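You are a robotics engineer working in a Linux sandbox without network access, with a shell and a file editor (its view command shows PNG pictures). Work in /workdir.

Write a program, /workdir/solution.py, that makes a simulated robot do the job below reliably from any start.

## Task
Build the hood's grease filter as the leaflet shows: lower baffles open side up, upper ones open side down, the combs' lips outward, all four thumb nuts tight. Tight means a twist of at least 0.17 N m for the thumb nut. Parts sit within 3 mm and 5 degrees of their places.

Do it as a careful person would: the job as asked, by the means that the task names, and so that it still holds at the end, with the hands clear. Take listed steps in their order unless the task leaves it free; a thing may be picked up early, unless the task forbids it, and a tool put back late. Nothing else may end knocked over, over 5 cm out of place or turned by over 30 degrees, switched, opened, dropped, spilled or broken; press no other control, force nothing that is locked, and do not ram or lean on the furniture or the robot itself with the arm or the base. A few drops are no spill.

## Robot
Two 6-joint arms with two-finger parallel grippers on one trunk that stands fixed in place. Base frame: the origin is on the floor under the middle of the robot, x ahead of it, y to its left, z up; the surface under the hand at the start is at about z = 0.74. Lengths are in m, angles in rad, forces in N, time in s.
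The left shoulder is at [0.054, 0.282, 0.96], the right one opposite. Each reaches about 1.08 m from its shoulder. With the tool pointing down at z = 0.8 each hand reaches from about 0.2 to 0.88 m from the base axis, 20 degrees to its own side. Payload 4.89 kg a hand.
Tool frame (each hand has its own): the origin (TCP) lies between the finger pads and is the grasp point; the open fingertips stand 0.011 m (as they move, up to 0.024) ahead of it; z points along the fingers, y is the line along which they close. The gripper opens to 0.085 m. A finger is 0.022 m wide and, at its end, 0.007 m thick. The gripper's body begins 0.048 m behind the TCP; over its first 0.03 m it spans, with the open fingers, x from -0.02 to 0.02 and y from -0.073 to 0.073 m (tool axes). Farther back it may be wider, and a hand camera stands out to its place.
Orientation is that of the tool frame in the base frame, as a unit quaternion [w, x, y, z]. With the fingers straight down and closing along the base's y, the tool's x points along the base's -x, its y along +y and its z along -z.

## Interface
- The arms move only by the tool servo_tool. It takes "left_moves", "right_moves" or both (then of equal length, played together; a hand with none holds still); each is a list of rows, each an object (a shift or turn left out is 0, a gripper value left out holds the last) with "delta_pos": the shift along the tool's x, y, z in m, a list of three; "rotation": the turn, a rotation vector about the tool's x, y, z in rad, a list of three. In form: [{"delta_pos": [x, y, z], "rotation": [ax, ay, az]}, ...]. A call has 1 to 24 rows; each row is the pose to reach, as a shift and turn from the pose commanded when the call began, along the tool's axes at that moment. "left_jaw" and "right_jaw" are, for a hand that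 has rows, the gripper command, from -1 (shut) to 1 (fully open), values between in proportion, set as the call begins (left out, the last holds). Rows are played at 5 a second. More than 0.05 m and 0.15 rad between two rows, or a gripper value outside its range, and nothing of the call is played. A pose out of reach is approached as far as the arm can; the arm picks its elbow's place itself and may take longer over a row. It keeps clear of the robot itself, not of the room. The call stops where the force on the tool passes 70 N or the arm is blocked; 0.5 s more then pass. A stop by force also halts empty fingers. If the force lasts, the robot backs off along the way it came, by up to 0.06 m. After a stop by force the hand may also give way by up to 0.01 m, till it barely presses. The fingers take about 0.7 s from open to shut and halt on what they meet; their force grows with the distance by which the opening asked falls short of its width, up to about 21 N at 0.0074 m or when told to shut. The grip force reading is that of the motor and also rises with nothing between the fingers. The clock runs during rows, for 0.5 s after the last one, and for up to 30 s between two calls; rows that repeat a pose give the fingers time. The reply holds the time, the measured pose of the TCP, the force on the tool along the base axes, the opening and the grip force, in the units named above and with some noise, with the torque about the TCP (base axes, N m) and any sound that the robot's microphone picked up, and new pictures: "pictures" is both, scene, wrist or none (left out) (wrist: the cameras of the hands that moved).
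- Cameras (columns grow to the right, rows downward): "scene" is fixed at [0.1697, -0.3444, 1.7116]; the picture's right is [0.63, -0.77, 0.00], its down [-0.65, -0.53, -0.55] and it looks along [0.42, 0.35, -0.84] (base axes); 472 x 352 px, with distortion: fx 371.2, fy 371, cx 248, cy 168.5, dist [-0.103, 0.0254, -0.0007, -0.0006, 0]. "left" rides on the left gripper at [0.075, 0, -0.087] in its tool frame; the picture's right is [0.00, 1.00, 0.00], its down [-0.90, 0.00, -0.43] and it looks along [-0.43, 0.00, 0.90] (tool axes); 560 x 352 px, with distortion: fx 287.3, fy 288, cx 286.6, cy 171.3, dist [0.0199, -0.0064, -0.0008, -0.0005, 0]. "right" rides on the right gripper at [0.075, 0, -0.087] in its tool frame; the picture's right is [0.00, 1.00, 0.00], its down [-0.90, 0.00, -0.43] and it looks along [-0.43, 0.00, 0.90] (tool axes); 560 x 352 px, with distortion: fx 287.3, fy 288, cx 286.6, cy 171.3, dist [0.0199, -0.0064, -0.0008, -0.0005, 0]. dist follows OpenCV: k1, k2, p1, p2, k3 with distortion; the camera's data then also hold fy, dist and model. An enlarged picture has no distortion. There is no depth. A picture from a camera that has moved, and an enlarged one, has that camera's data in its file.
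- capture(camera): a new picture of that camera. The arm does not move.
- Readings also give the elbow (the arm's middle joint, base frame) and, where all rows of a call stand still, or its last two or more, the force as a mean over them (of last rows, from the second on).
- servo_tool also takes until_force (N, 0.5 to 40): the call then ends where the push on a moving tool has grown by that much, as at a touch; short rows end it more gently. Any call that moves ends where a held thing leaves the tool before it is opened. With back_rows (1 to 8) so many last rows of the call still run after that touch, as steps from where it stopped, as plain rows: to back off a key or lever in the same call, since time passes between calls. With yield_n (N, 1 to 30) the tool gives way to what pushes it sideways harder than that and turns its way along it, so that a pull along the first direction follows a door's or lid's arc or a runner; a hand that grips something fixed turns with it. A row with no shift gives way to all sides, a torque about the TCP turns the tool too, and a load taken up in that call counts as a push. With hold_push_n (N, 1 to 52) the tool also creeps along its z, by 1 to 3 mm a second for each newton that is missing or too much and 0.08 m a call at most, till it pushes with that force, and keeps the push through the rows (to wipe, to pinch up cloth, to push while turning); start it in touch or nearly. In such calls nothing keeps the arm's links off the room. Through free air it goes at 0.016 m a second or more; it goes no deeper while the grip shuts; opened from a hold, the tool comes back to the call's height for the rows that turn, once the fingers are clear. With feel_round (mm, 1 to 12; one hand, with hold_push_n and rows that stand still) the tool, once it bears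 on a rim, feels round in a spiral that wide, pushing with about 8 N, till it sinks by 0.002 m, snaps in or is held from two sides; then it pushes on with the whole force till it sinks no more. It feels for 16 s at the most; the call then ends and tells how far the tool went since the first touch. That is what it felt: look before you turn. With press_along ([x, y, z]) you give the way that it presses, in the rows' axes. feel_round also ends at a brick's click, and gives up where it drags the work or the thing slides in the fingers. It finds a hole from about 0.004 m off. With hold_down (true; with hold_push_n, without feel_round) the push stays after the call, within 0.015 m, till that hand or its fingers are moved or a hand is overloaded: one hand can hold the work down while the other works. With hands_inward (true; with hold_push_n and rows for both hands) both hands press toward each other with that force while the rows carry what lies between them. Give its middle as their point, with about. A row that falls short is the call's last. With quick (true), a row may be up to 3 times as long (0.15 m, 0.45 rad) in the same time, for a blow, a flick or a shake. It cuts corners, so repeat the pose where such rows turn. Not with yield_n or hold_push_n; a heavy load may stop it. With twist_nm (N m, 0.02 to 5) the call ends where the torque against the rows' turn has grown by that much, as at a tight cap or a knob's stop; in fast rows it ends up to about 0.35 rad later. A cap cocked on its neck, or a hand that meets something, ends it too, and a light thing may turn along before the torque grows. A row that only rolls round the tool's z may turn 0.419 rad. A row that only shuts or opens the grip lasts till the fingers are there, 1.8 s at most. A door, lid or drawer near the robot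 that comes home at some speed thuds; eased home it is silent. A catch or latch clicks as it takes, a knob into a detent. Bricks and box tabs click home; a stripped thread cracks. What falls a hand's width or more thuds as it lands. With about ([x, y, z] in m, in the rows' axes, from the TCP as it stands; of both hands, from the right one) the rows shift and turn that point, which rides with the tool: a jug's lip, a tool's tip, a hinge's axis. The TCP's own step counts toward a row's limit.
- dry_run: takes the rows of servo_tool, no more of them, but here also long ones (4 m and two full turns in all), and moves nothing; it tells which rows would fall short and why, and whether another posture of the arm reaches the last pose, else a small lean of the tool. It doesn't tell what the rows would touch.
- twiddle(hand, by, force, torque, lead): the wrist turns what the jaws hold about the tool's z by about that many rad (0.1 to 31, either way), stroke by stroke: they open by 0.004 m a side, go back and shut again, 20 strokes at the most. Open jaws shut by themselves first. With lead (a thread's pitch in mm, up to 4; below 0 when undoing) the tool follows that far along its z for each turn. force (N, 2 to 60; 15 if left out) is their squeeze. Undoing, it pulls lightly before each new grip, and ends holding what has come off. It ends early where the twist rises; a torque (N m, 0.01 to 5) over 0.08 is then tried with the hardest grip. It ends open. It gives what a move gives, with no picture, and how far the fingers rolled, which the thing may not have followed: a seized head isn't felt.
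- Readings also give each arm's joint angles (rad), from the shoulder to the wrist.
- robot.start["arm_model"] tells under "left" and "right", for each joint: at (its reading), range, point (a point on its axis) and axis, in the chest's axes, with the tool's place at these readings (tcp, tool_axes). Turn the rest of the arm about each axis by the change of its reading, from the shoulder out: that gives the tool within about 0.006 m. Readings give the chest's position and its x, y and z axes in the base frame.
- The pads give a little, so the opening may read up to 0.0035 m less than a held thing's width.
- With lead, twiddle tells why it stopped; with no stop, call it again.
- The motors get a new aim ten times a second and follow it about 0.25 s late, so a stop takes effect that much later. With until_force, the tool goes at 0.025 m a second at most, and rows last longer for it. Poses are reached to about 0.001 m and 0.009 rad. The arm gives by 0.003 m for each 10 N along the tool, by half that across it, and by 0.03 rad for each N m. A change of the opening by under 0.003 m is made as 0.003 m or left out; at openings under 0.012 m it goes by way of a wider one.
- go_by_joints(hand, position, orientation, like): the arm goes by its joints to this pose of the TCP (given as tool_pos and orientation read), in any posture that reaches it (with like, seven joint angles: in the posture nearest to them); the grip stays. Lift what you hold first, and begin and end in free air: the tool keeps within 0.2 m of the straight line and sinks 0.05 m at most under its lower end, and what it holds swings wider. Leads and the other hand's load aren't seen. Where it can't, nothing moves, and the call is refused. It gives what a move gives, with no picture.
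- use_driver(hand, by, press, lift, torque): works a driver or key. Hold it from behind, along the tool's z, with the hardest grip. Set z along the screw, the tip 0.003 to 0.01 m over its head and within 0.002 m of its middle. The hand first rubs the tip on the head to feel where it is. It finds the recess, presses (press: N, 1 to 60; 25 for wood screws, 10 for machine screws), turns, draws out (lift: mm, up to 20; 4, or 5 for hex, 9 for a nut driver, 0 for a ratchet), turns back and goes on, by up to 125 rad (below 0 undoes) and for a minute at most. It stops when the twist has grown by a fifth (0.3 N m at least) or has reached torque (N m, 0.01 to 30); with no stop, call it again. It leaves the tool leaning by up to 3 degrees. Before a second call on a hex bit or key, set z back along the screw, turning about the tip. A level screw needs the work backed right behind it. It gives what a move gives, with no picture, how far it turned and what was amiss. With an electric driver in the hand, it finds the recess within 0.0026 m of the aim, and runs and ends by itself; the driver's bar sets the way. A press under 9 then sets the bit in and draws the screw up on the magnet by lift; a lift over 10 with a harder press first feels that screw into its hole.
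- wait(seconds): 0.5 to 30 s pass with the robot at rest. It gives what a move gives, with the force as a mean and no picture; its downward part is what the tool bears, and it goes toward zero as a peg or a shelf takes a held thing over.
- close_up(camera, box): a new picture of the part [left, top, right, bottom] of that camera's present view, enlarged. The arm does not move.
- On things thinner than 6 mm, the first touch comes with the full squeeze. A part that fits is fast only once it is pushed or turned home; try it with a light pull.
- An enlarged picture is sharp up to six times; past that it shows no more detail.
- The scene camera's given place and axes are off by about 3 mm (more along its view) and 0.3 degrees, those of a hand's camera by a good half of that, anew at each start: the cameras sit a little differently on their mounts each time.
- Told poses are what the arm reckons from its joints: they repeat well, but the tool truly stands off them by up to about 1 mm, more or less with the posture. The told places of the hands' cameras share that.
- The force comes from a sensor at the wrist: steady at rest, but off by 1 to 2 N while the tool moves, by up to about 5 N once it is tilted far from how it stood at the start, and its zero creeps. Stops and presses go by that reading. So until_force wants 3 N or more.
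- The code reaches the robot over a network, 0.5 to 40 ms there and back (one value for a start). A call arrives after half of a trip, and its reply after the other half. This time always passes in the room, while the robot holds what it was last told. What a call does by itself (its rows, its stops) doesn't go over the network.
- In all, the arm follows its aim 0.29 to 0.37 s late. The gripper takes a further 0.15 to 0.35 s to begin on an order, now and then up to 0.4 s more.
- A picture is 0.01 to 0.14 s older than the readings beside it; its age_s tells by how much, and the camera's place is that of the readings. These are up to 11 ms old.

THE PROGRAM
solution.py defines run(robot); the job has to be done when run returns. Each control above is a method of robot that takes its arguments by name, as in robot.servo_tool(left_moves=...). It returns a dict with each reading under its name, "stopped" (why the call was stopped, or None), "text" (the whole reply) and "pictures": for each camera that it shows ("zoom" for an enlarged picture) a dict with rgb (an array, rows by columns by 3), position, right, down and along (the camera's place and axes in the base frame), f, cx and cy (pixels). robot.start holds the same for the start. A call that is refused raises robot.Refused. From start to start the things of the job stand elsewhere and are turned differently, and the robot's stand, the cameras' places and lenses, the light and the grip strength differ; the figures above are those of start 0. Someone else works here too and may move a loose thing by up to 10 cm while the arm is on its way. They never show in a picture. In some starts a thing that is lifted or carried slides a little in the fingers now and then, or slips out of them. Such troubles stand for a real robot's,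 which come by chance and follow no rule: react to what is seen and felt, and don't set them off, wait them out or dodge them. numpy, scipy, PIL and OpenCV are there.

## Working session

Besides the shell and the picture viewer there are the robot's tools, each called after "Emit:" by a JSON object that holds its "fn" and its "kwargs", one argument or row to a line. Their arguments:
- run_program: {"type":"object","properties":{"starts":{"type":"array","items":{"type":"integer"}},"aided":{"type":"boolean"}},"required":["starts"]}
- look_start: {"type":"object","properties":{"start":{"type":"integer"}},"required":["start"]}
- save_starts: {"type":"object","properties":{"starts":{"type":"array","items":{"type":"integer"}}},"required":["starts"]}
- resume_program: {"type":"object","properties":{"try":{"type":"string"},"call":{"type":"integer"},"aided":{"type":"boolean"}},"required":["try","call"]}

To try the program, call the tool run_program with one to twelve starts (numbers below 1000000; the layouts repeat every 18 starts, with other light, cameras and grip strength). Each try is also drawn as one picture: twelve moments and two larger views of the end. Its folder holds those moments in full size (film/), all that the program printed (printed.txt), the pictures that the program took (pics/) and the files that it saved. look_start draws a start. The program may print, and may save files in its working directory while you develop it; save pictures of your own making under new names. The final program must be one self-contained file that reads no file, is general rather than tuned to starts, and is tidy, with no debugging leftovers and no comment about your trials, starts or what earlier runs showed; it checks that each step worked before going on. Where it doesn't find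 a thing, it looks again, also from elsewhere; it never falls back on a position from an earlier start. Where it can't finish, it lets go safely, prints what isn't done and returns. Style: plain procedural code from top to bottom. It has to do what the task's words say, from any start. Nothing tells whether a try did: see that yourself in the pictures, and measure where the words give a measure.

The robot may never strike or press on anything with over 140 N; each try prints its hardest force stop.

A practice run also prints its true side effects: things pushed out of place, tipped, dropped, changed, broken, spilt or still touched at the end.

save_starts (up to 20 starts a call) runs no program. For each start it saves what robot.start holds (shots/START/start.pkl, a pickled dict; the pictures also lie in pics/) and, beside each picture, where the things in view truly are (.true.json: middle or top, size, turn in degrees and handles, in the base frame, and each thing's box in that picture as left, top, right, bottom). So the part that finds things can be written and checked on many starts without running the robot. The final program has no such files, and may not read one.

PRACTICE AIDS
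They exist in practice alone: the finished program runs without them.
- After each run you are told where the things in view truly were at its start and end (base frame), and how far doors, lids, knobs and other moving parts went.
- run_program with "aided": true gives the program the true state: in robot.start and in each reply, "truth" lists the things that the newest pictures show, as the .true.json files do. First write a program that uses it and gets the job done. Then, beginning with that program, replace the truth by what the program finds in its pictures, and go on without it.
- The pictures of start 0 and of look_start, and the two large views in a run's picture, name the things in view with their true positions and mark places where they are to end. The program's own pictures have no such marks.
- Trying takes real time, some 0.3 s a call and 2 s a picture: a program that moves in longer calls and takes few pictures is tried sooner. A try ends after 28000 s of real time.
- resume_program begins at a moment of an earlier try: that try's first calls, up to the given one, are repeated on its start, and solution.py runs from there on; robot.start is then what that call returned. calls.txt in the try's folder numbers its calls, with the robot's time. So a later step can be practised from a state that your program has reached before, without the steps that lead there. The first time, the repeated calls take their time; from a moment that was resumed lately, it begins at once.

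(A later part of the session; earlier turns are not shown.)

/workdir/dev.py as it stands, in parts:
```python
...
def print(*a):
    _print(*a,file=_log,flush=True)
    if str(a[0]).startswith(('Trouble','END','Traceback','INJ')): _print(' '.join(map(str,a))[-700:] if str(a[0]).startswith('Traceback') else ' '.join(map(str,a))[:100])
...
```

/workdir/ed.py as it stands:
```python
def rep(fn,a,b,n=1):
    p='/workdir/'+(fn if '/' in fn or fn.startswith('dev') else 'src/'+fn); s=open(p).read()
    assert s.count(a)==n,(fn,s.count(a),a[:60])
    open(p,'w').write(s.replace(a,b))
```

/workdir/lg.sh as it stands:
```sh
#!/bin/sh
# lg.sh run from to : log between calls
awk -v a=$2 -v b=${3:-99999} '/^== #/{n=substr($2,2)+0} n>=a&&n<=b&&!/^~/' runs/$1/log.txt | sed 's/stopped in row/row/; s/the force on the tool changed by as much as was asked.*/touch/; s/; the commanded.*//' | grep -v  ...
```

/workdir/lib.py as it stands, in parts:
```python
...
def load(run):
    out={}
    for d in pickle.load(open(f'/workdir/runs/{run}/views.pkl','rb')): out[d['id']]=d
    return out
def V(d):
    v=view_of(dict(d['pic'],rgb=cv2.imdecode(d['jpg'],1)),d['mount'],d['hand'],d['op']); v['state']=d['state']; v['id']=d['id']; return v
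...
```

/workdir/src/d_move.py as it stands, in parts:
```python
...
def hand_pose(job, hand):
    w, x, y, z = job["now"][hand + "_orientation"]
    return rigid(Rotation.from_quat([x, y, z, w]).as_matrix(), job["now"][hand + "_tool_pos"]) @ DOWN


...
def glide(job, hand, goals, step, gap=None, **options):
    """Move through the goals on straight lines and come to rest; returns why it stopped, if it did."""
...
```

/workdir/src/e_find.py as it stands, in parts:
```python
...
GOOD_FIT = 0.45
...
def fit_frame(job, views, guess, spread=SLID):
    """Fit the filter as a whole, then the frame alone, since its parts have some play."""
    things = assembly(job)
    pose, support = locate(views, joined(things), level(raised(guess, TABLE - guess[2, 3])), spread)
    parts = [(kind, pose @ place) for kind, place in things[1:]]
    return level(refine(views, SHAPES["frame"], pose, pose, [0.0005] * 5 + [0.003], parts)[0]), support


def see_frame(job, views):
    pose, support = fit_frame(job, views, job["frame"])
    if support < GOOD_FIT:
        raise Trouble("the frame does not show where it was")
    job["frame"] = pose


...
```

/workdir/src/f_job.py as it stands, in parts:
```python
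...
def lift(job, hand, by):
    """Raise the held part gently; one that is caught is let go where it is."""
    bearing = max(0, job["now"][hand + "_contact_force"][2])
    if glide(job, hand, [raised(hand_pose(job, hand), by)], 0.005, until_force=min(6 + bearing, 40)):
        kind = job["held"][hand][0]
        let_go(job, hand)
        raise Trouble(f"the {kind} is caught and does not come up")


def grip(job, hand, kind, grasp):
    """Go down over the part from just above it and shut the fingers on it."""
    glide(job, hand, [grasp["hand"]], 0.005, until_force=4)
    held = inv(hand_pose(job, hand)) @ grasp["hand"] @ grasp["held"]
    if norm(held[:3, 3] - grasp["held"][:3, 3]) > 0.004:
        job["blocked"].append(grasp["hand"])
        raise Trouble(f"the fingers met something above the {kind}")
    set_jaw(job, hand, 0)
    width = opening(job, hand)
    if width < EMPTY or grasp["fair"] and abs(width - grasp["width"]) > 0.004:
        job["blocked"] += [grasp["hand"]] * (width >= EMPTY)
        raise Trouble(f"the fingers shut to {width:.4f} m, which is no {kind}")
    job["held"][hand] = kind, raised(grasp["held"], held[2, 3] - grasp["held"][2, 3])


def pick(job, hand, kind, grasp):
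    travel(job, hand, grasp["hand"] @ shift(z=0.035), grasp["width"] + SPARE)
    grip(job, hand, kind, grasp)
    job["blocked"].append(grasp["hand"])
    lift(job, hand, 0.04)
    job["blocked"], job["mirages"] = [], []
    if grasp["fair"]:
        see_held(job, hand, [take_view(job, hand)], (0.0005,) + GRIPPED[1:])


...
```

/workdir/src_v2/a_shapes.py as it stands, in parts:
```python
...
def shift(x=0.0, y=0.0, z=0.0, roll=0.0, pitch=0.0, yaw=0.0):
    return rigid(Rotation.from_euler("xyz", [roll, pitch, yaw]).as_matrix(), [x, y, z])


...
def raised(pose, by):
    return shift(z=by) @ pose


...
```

```bash
cd /workdir; ./lg.sh 021_start9 150 520 | cut -c1-110 | head -150
```

```text
== #163 t301  comb 5
  #167 close comb [800.2 444.6 754.8 0.3 -0.0 89.9] 0.80 share 0.86 credit 1.66 
  plan left fair [798.4 444.6 780.8 0.0 0.0 89.9] w 25.6 room 12.5
  #170 gripped left w 25.6 F [0.2, 0.2, 0.5]
  #172 held [-0.4 -2.0 -26.0 0.1 0.2 -0.0] 0.78
  #176 held [-0.1 -2.0 -26.5 0.2 0.2 -0.0] 0.77
  #176 frame [583.1 141.9 738.7 0.0 0.0 89.6] 0.64 2
  #182 lower short 2.8 F [0.4, -0.1, -0.1]
  #186 frame [583.4 141.7 739.4 0.0 0.0 89.5] 0.72 1
== #186 t341  comb 6
  #190 close comb [858.3 444.6 754.8 0.6 0.0 -90.1] 0.78 share 0.83 credit 1.61 
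  plan left fair [860.1 444.6 780.9 0.0 0.0 89.9] w 25.6 room 85.9
  #193 gripped left w 25.6 F [-0.1, 0.1, 0.8]
   #194 t357 STOP row 5 (left hand): the held thing left the tool
Trouble: the comb slipped out of the left hand
== #194 t357 RECOVER comb 6
  #202 frame [583.3 141.9 739.5 0.0 0.0 89.5] 0.71 2
  stock missing {}
== #208 t378  comb 6
  #212 close comb [855.5 444.5 754.9 0.6 0.1 -90.5] 0.77 share 0.85 credit 1.62 
  plan left ROUGH [857.3 469.5 780.9 -0.6 -0.1 89.5] w 25.6 room 100.2
  #215 gripped left w 25.6 F [0.2, 0.0, 0.7]
   #216 t393 STOP row 6 (left hand): the held thing left the tool
Trouble: the comb slipped out of the left hand
== #216 t393 RECOVER comb 6
  #224 frame [583.2 141.8 739.3 0.0 0.0 89.5] 0.72 2
  #222 frame [583.3 141.8 739.4 0.0 0.0 89.5] 0.71 2
  stock missing {}
== #230 t414  comb 6
  #234 close comb [854.9 444.8 754.7 0.4 0.0 -90.1] 0.79 share 0.82 credit 1.61 
  plan left ROUGH [856.5 419.8 780.7 -0.4 -0.0 89.9] w 25.6 room 85.7
  #237 gripped left w 25.6 F [0.4, 0.1, 0.5]
   #239 t433 STOP row 8 (left hand): the held thing left the tool
Trouble: the comb slipped out of the left hand
== #239 t433 RECOVER comb 6
  #245 frame [583.2 141.8 739.5 0.0 0.0 89.5] 0.72 2
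  stock missing {'comb': 1}
  #259 close comb [676.0 319.8 757.9 90.4 -0.0 -67.4] 0.76 share 0.83 credit 1.59 
== #259 t478  comb 6
  #265 close comb [676.4 320.0 758.0 90.2 -0.1 -67.4] 0.75 share 0.83 credit 1.57 
  plan left ROUGH [659.8 340.2 783.1 0.2 -0.1 -67.4] w 14.8 room 30.5
  #268 gripped left w 14.9 F [0.7, 0.0, 0.1]
  #273 gripped right w 6.0 F [-1.7, 3.4, 6.8]
  passed over
  #279 lower short 8.0 F [-0.8, -0.7, 0.2]
  aside [401.0 11.0 740.0 0.0 0.0 -90.0]
== #281 t540  comb 6
  #286 close comb [389.9 10.7 738.8 -0.1 0.1 -90.0] 0.80 share 0.85 credit 1.65 
  plan left fair [391.7 10.7 764.8 0.0 0.0 -90.0] w 25.6 room 33.8
  #289 gripped left w 25.6 F [0.2, -0.2, 0.2]
  #291 held [0.3 -1.9 -26.4 -0.0 -0.5 -0.0] 0.80
  #295 held [0.6 -2.1 -26.6 -0.4 -0.5 0.0] 0.74
  #295 frame [583.0 141.8 739.2 0.0 0.0 89.5] 0.62 2
  #301 lower short 3.6 F [0.7, -0.4, 0.6]
  #305 frame [583.2 141.9 739.4 0.0 0.0 89.5] 0.70 1
== #305 t586  upper baffle 7
  #310 close upper baffle [656.4 -112.8 748.7 -1.1 -0.1 0.1] 0.83 share 0.90 credit 1.73 
  plan right fair [640.4 -112.8 776.4 0.0 0.0 0.1] w 30.0 room 9.1
  #313 gripped right w 30.0 F [-0.7, -0.7, 0.2]
  #315 held [16.8 -0.7 -30.1 0.1 0.1 0.0] 0.95
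  #319 held [16.7 -1.0 -29.2 0.2 -0.1 0.0] 0.87
  #319 frame [584.1 141.4 741.7 0.0 0.0 89.6] 0.74 2
  #325 lower short 0.7 F [-0.1, -1.3, 1.5]
  #329 frame [584.2 141.6 741.7 0.0 0.0 89.5] 0.73 1
== #329 t628  upper baffle 8
  #333 close upper baffle [656.2 -174.8 748.5 0.9 -0.1 0.1] 0.83 share 0.93 credit 1.76 
  plan right fair [640.2 -174.8 776.2 0.0 0.0 0.1] w 30.0 room 9.1
  #336 gripped right w 30.0 F [-0.2, -0.5, 0.7]
   #337 t646 STOP row 10 (right hand): the held thing left the tool
Trouble: the upper baffle slipped out of the right hand
== #337 t646 RECOVER upper baffle 8
  #344 frame [583.3 142.0 739.5 0.0 0.0 89.5] 0.73 2
  stock missing {}
== #353 t676  upper baffle 8
  #357 close upper baffle [654.2 -175.9 748.3 0.7 0.2 0.1] 0.87 share 0.95 credit 1.81 
  plan right ROUGH [629.3 -176.2 774.1 0.7 0.2 0.1] w 30.0 room 8.3
  #360 gripped right w 30.0 F [-0.4, -0.1, -0.1]
  #363 lower short 6.3 F [0.1, -1.3, -0.1]
  aside [401.0 11.0 740.0 0.0 0.0 -90.0]
== #365 t707  upper baffle 8
  #370 close upper baffle [401.8 10.7 738.1 -0.2 -0.4 -89.7] 0.90 share 0.94 credit 1.85 
  plan left fair [401.7 26.7 765.8 0.0 0.0 -89.7] w 30.0 room 25.4
  #373 gripped left w 30.0 F [0.1, -0.6, 0.0]
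  #375 held [16.2 0.1 -29.2 -0.0 -0.4 -0.0] 0.93
  #379 held [16.7 0.0 -28.5 -0.0 0.4 -0.0] 0.81
  #379 frame [583.3 141.8 739.6 0.0 0.0 89.5] 0.75 2
  #385 lower short 1.2 F [1.0, -0.2, 0.9]
  #389 frame [583.3 142.0 739.7 0.0 0.0 89.5] 0.65 1
== #389 t749  upper baffle 9
  #394 close upper baffle [656.5 -237.2 748.4 0.6 -0.1 -0.0] 0.82 share 0.90 credit 1.72 
  plan right fair [640.5 -237.2 776.1 0.0 0.0 -0.0] w 30.0 room 9.2
  #397 gripped right w 30.0 F [-1.0, -0.9, -0.5]
  #399 held [16.4 -0.7 -28.9 0.1 -0.2 0.2] 0.96
  #403 held [15.0 -0.8 -28.3 0.2 0.1 0.1] 0.74
  #403 frame [584.0 141.9 741.8 0.0 0.0 89.5] 0.62 2
  #409 lower short 0.7 F [-0.3, -0.3, -0.8]
  #413 frame [584.2 141.8 741.8 0.0 0.0 89.5] 0.63 1
== #413 t792  upper baffle 10
  #417 close upper baffle [656.4 -298.9 748.8 0.3 -0.1 0.1] 0.81 share 0.92 credit 1.73 
  plan right fair [640.4 -299.0 776.5 0.0 0.0 0.1] w 30.0 room 3.4
  #420 gripped right w 30.0 F [-1.1, -0.7, -0.9]
  #422 held [16.9 -0.8 -29.6 0.2 0.5 0.1] 0.94
   #423 t814 STOP row 10 (right hand): the held thing left the tool
Trouble: the upper baffle slipped out of the right hand
== #423 t814 RECOVER upper baffle 10
  #432 frame [583.1 142.3 739.1 0.0 0.0 89.4] 0.69 2
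  stock missing {}
== #438 t839  upper baffle 10
  #445 close upper baffle [609.2 -89.4 764.5 179.5 -0.1 0.5] 0.72 share 0.86 credit 1.58 
  plan right ROUGH [657.1 -88.9 774.3 -0.5 -0.1 0.5] w 30.0 room 4.3
  #448 gripped right w 30.0 F [-0.6, -1.2, 0.5]
  #453 gripped left w 16.1 F [2.7, -2.4, 1.5]
  passed over
  #459 lower short 6.5 F [1.2, -0.8, 0.0]
  aside [401.0 11.0 755.0 -90.0 0.0 90.0]
== #461 t899  upper baffle 10
  #467 close upper baffle [401.8 9.5 754.4 -90.0 0.1 90.0] 0.81 share 0.97 credit 1.77 
  plan left ROUGH [393.8 -15.4 779.8 -0.0 -0.1 -90.0] w 16.0 room 33.0
  #470 gripped left w 15.6 F [0.8, -0.7, -0.1]
  #475 gripped right w 30.4 F [-1.0, -0.9, 0.7]
  passed over
  #481 lower short 7.3 F [-0.3, -0.2, 0.0]
  aside [401.0 11.0 740.0 0.0 0.0 90.0]
== #483 t955  upper baffle 10
  #488 close upper baffle [400.2 9.9 738.7 0.6 -0.0 90.0] 0.85 share 0.94 credit 1.79 
  plan left fair [400.2 -6.1 766.4 0.0 0.0 90.0] w 30.0 room 26.6
  #491 gripped left w 30.0 F [0.9, -1.2, 1.0]
  #493 held [16.8 -0.3 -30.3 0.1 -0.1 0.1] 0.88
  #497 held [16.9 -0.0 -29.3 0.0 -0.3 0.0] 0.86
  #497 frame [583.4 142.2 739.6 0.0 0.0 89.5] 0.62 2
  #503 lower short 0.6 F [1.6, -0.2, 1.2]
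  #507 frame [583.2 142.1 739.4 0.0 0.0 89.5] 0.65 1
== #507 t998  rail 11
  #511 close rail [806.5 129.9 754.4 1.8 0.1 89.9] 0.88 share 0.91 credit 1.78 
  plan left fair [806.5 129.9 779.7 0.0 0.0 89.9] w 22.0 room 11.7
  #514 gripped left w 22.1 F [1.1, -1.1, -0.1]
  #516 held [0.0 -0.6 -27.8 0.1 -0.8 -0.1] 0.92
  #520 held [0.0 -0.5 -27.4 0.1 -0.2 -0.0] 0.84
  #520 frame [583.2 142.1 738.9 0.0 0.0 89.5] 0.60 2
  #526 lower short 1.7 F [0.6, -0.4, 0.5]
  #530 frame [583.2 142.2 739.5 0.0 0.0 89.5] 0.65 1
```

View /workdir/runs/021_start9/film.png

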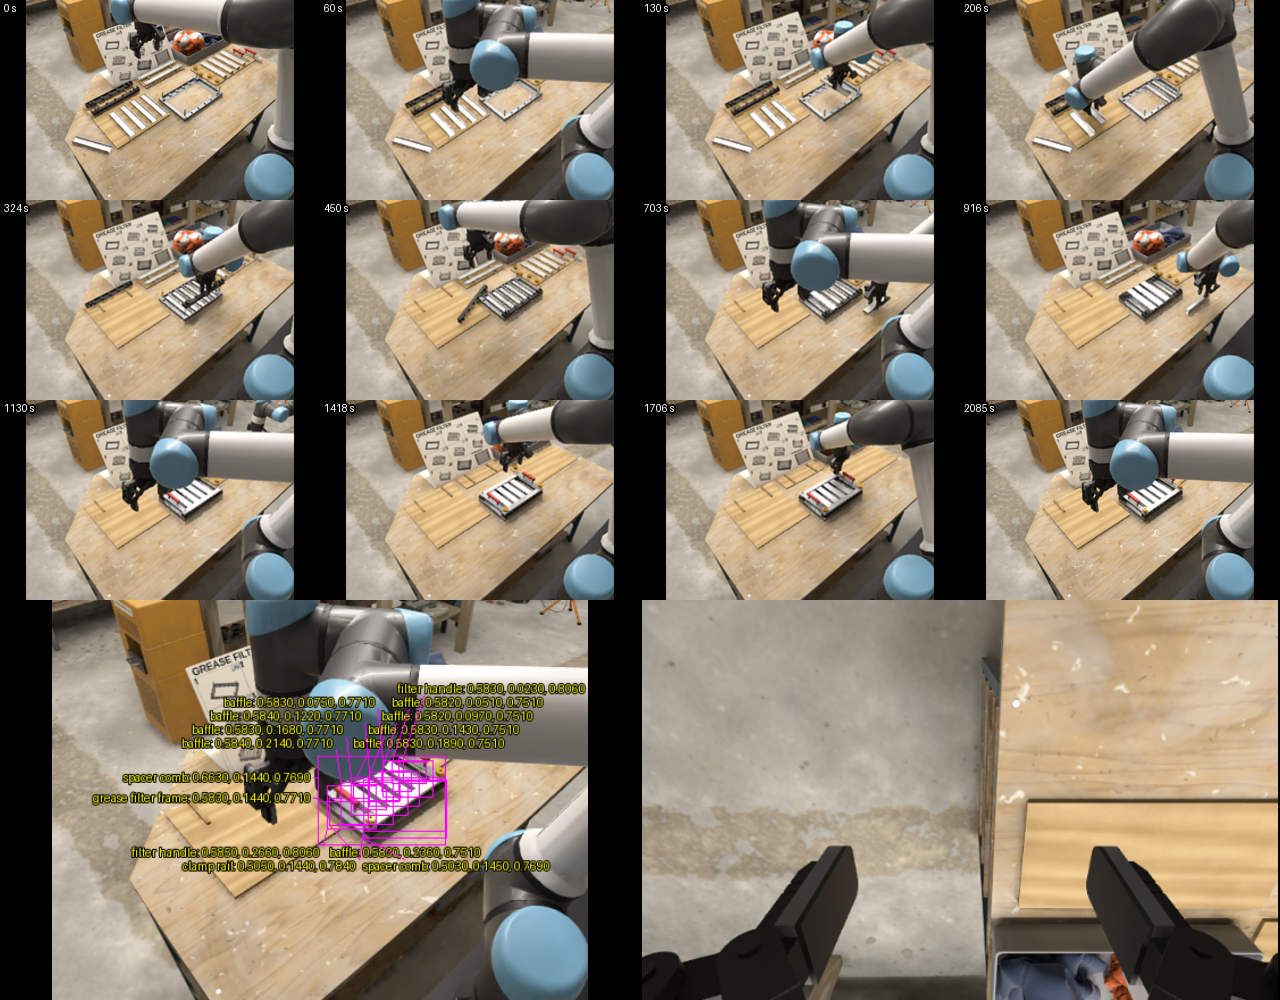

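```bash
cd /workdir; ./lg.sh 021_start9 530 800 | cut -c1-150 | head -70; echo; grep -n -B6 -A12 "fingers shut" runs/021_start6/log.txt | grep -v "^[0-9]*-~" | cut -c1-130
```

```text
== #530 t1035  rail 12
  #534 close rail [862.7 130.0 754.3 0.6 0.1 89.9] 0.88 share 0.97 credit 1.85 
  plan left fair [862.7 130.0 779.5 0.0 0.0 89.9] w 22.0 room 85.9
  #537 gripped left w 22.1 F [1.1, -0.7, -0.1]
  #539 held [0.0 -0.2 -27.8 0.0 -0.3 -0.2] 0.91
  #543 held [-0.0 -0.5 -28.2 0.0 -0.3 -0.3] 0.86
  #543 frame [583.3 142.3 739.0 0.0 0.0 89.6] 0.55 2
  #549 lower short 1.0 F [0.0, -0.9, 0.5]
  #553 frame [583.4 142.0 739.4 0.0 0.0 89.5] 0.66 1
== #553 t1072  handle 13
  #558 close handle [656.7 -357.6 748.5 -1.3 0.1 0.1] 0.74 share 0.88 credit 1.62 
  plan right fair [656.7 -357.6 795.0 0.0 0.0 0.1] w 14.0 room 20.6
  #561 gripped right w 13.9 F [-0.9, -1.5, -0.3]
  #563 held [0.3 -0.7 -47.1 0.1 -0.2 -0.1] 0.64
  #567 held [0.0 -0.7 -48.0 0.0 -1.0 0.1] 0.64
  #567 frame [583.8 142.1 741.6 0.0 0.0 89.5] 0.56 2
  #573 lower short 1.4 F [-1.1, -0.2, 1.6]
  #577 frame [584.2 141.8 742.1 0.0 0.0 89.6] 0.64 1
== #577 t1118  handle 14
  #581 close handle [608.7 -420.6 748.4 -1.2 0.1 -1.1] 0.71 share 0.85 credit 1.56 
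  plan right fair [608.7 -420.6 794.9 0.0 0.0 -1.1] w 14.0 room 282.7
  #584 gripped right w 13.9 F [-0.3, -0.4, 0.5]
  #586 held [0.3 -0.6 -47.7 0.0 -0.2 0.0] 0.69
  #590 held [0.1 -0.8 -47.8 0.1 -0.9 0.0] 0.68
  #590 frame [583.9 142.0 742.1 0.0 0.0 89.5] 0.60 2
  #596 lower short 1.8 F [-0.1, -0.7, 0.7]
  #600 frame [584.0 141.8 741.8 0.0 0.0 89.5] 0.61 1
== #600 t1159  nut 15
  #604 close nut [577.3 -49.9 749.4 0.8 -3.3 -0.0] 0.74 share 0.91 credit 1.65 
  plan right fair [577.3 -49.9 781.1 0.0 0.0 -85.9] w 24.0 room 10.3
  #607 gripped right w 24.4 F [-0.9, -0.8, -0.2]
  #609 held [0.0 -0.6 -32.0 0.1 -0.3 -0.0] 0.80
  #613 held [-0.7 -0.9 -32.0 0.2 -0.9 -0.0] 0.76
  #613 frame [584.0 141.7 741.8 0.0 0.0 89.6] 0.57 2
  #619 lower short 9.2 F [-0.9, -1.3, 0.4]
== #621 t1194  tighten 0 16
  #624 frame [583.4 142.4 739.8 0.0 0.0 89.3] 0.60 1
  #626 lower short 0.3 F [0.7, -0.7, 0.1]
  #628 lower short 0.2 F [0.7, -1.0, -0.3]
  #630 lower short -0.8 F [0.9, -0.6, -0.6]
   #631 t1366 STOP the twist at the wrist rose to the torque asked for 1.361
  #634 frame [583.3 142.7 739.7 0.0 0.0 89.3] 0.62 1
== #634 t1371  nut 16
  #639 close nut [677.3 -29.7 748.5 -2.6 -2.4 0.1] 0.75 share 0.86 credit 1.61 
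  plan right fair [677.3 -29.7 780.1 0.0 0.0 -51.6] w 24.0 room 10.2
  #642 gripped right w 24.4 F [-0.7, -0.8, -0.1]
  #644 held [-0.3 -0.5 -32.0 0.2 -1.7 -0.0] 0.78
  #648 held [-1.7 -0.6 -30.9 0.2 -1.1 0.0] 0.80
  #648 frame [584.0 142.5 742.0 0.0 0.0 89.4] 0.59 2
  #654 lower short 8.7 F [-0.8, -1.3, -0.2]
== #656 t1410  tighten 3 17
  #659 frame [583.0 142.6 739.6 0.0 0.0 89.3] 0.60 1
  #661 lower short -0.4 F [0.8, -0.7, 0.0]
  #663 lower short 0.5 F [1.2, -1.3, -0.7]
  #665 lower short -2.2 F [1.0, -1.1, -0.6]
   #666 t1584 STOP the twist at the wrist rose to the torque asked for 0.14
  #669 frame [583.1 142.4 740.0 0.0 0.0 89.4] 0.62 1
== #669 t1588  nut 17
  #674 close nut [629.2 -52.0 749.4 -1.0 -1.4 0.0] 0.76 share 0.87 credit 1.63 
  plan right fair [629.2 -52.0 781.1 0.0 0.0 68.8] w 24.0 room 14.3
  #677 gripped right w 23.2 F [-1.1, -1.4, 0.0]
  #679 held [0.1 -0.4 -31.3 0.1 0.0 0.0] 0.81
  #683 held [1.2 -0.8 -32.0 0.1 -0.6 -0.0] 0.65
  #683 frame [583.8 142.0 741.9 0.0 0.0 89.5] 0.58 2
  #689 lower short 8.3 F [-0.6, -1.2, 0.6]
== #691 t1628  tighten 1 18
  #694 frame [582.9 142.1 740.0 0.0 0.0 89.4] 0.62 1
  #696 lower short -0.1 F [1.2, -0.8, -0.5]
  #698 lower short -0.1 F [1.7, -0.7, -1.0]
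  #700 lower short -0.1 F [1.0, -0.7, -0.8]

178-== #274 t492  upper baffle 10
181-  #278 close upper baffle [563.8 -304.4 747.8 -1.5 -0.2 -0.2] 0.78 share 0.88 credit 1.66 
182-  plan right fair [547.8 -304.4 775.5 0.0 0.0 -0.2] w 30.0 room 8.7
183:Trouble: the fingers shut to 0.0000 m, which is no upper baffle
184-== #281 t508 RECOVER upper baffle 10
185-  #290 frame [531.2 141.6 740.0 0.0 0.0 91.1] 0.72 2
186-  #290 frame [531.2 141.6 740.0 0.0 0.0 91.1] 0.71 2
192-  stock missing {}
193-== #297 t536  upper baffle 10
```

```bash
cd /workdir; cat > stat.py <<'E'
import sys,re,glob,numpy as np
for run in sorted(sum([glob.glob('runs/'+a+'*') for a in sys.argv[1:]],[])):
    L=open(run+'/log.txt').read().split('\n'); kind=None; fr={};held={};seat={};close={};short={}
    for l in L:
        m=re.match(r'== #\d+ t\d+ (RECOVER)? (.*) \d+$',l)
        if m: kind='rec' if m[1] else m[2][:5]; continue
        if not kind or kind=='rec': continue
        m=re.match(r'  #\d+ frame \[.*\] (\S+) \d',l)
        if m: fr.setdefault(kind,[]).append(float(m[1]))
        m=re.match(r'  #\d+ held \[.*\] (\S+)',l)
        if m: held.setdefault(kind,[]).append(float(m[1]))
        m=re.match(r'[~ ] ?seat .* \[.*\] (\S+) (\w+)',l)
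        if m: seat.setdefault(kind,[]).append(float(m[1]))
        m=re.match(r'  #\d+ close .* credit (\S+)',l)
        if m: close.setdefault(kind,[]).append(float(m[1]))
    f=lambda d:' '.join('%2.0f'%(100*min(v)) for v in d.values())
    print(run[5:].ljust(14),'fr',f(fr),'| held',f(held),'| seat',f(seat),'| cr',f(close))
E
python3 stat.py 021
```

```text
021_start0     fr 65 64 66 52 51 50 54 | held 68 70 78 72 63 74 | seat 59 70 73 73 61 66 | cr 146 148 171 161 152 163
021_start13    fr 69 61 66 53 55 53 58 | held 79 71 76 83 60 75 | seat 64 77 64 80 67 75 | cr 148 159 175 178 159 164
021_start6     fr 70 64 59 58 55 52 61 | held 80 77 67 87 61 69 | seat 70 78 71 79 58 77 | cr 159 166 162 173 144 161
021_start9     fr 69 62 62 55 56 54 60 | held 66 74 74 84 64 65 | seat 68 76 68 76 63 77 | cr 149 157 158 178 156 161
```

```bash
cd /workdir; mv stat.py mins.py; ./lg.sh 021_start6 297 298; cat > t_wrong.py <<'E'
exec(open('lib.py').read())
import re
for run in ('021_start0','021_start6'):
    D=load(run); L=open(f'runs/{run}/log.txt').read()
    ids=[int(m) for m in re.findall(r'#(\d+) frame \[.*\] \S+ 1\n',L)]
    for i in ids[0:1]+ids[8:9]+ids[12:15:2]+ids[-1:]:
        v=V(D[i]); job=v['state']
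        print(run,i,len(job['placed']),end=' ')
        for d in ((0,0,0),(0.008,0,0),(0.015,0,0),(0.023,0,0),(0.046,0,0),(0,0.008,0),(0,0.015,0),(0,0.03,0),(0.01,0.01,0.05)):
            p,s=fit_frame(job,[v],job['frame']@shift(d[0],d[1],yaw=d[2]))
            print('%.2f(%.0f)'%(s,1000*norm((p-job['frame'])[:2,3])),end=' ')
        print()
E
python3 t_wrong.py
```

```text
== #297 t536  upper baffle 10
  #301 close upper baffle [584.0 -223.7 748.1 0.6 -0.0 3.4] 0.74 share 0.88 credit 1.62 
  plan right fair [568.1 -224.6 775.8 0.0 0.0 3.4] w 30.0 room 62.2
  #304 gripped right w 30.0 F [0.6, 0.5, -0.6]
  #306 held [16.5 -0.3 -29.8 0.1 -0.3 -0.1] 0.96
  #310 held [16.3 -0.6 -28.9 0.1 0.1 -0.3] 0.84
  #310 frame [531.0 140.1 740.5 0.0 0.0 91.0] 0.60 2
  #316 lower short 2.3 F [0.7, 0.7, -1.3]
  #320 frame [531.1 140.1 740.3 0.0 0.0 91.0] 0.66 1
021_start0 67 1 0.71(0) 0.71(0) 0.71(0) 0.71(0) 0.41(46) 0.71(0) 0.71(0) 0.33(32) 0.71(0) 
021_start0 248 9 0.71(0) 0.70(0) 0.71(0) 0.71(0) 0.36(47) 0.71(0) 0.71(0) 0.41(26) 0.60(0) 
021_start0 340 13 0.62(1) 0.62(1) 0.62(1) 0.25(19) 0.30(47) 0.62(1) 0.62(1) 0.41(21) 0.62(1) 
021_start0 401 15 0.56(0) 0.56(0) 0.56(0) 0.27(16) 0.30(48) 0.57(0) 0.56(0) 0.36(23) 0.56(0) 
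021_start0 541 19 0.56(0) 0.56(0) 0.56(0) 0.29(17) 0.29(48) 0.56(0) 0.56(0) 0.33(21) 0.56(0) 
021_start6 67 1 0.77(0) 0.77(0) 0.77(0) 0.38(11) 0.41(46) 0.77(0) 0.77(0) 0.77(0) 0.77(0) 
021_start6 251 9 0.68(1) 0.68(1) 0.68(1) 0.68(1) 0.36(47) 0.67(1) 0.67(1) 0.43(25) 0.63(0) 
021_start6 368 13 0.74(0) 0.73(0) 0.74(0) 0.36(18) 0.38(46) 0.73(0) 0.74(0) 0.48(21) 0.74(0) 
021_start6 415 15 0.63(1) 0.63(1) 0.63(1) 0.32(18) 0.34(49) 0.63(1) 0.63(1) 0.41(26) 0.63(1) 
021_start6 552 19 0.65(1) 0.65(1) 0.65(1) 0.32(15) 0.32(48) 0.65(0) 0.65(1) 0.44(26) 0.57(1) 
```

```bash
cd /workdir; python3 - <<'E'
from ed import rep
rep('f_job.py','''    bearing = max(0, job["now"][hand + "_contact_force"][2])
    if glide(job, hand, [raised(hand_pose(job, hand), by)], 0.005, until_force=min(6 + bearing, 40)):
        kind = job["held"][hand][0]
''','''    start, bearing = hand_pose(job, hand), np.clip(job["now"][hand + "_contact_force"][2], 0, 30)
    if glide(job, hand, [raised(start, by)], 0.005, until_force=6 + float(bearing)):
        kind = job["held"][hand][0]
        job["blocked"].append(start)
''')
rep('f_job.py','''    job["blocked"].append(grasp["hand"])
    lift(job, hand, 0.04)
''','''    lift(job, hand, 0.04)
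''')
rep('e_find.py','''    pose, support = fit_frame(job, views, job["frame"])
    if support < GOOD_FIT:
''','''    """Bring the frame's pose up to date; a faint fit will do where it bears out the pose known so far."""
    pose, support = fit_frame(job, views, job["frame"])
    if support < GOOD_FIT - 0.1 * (norm((pose - job["frame"])[:2, 3]) < 0.0025):
''')
E
./mk.sh dev.py
```

```text
1507 solution.py
```

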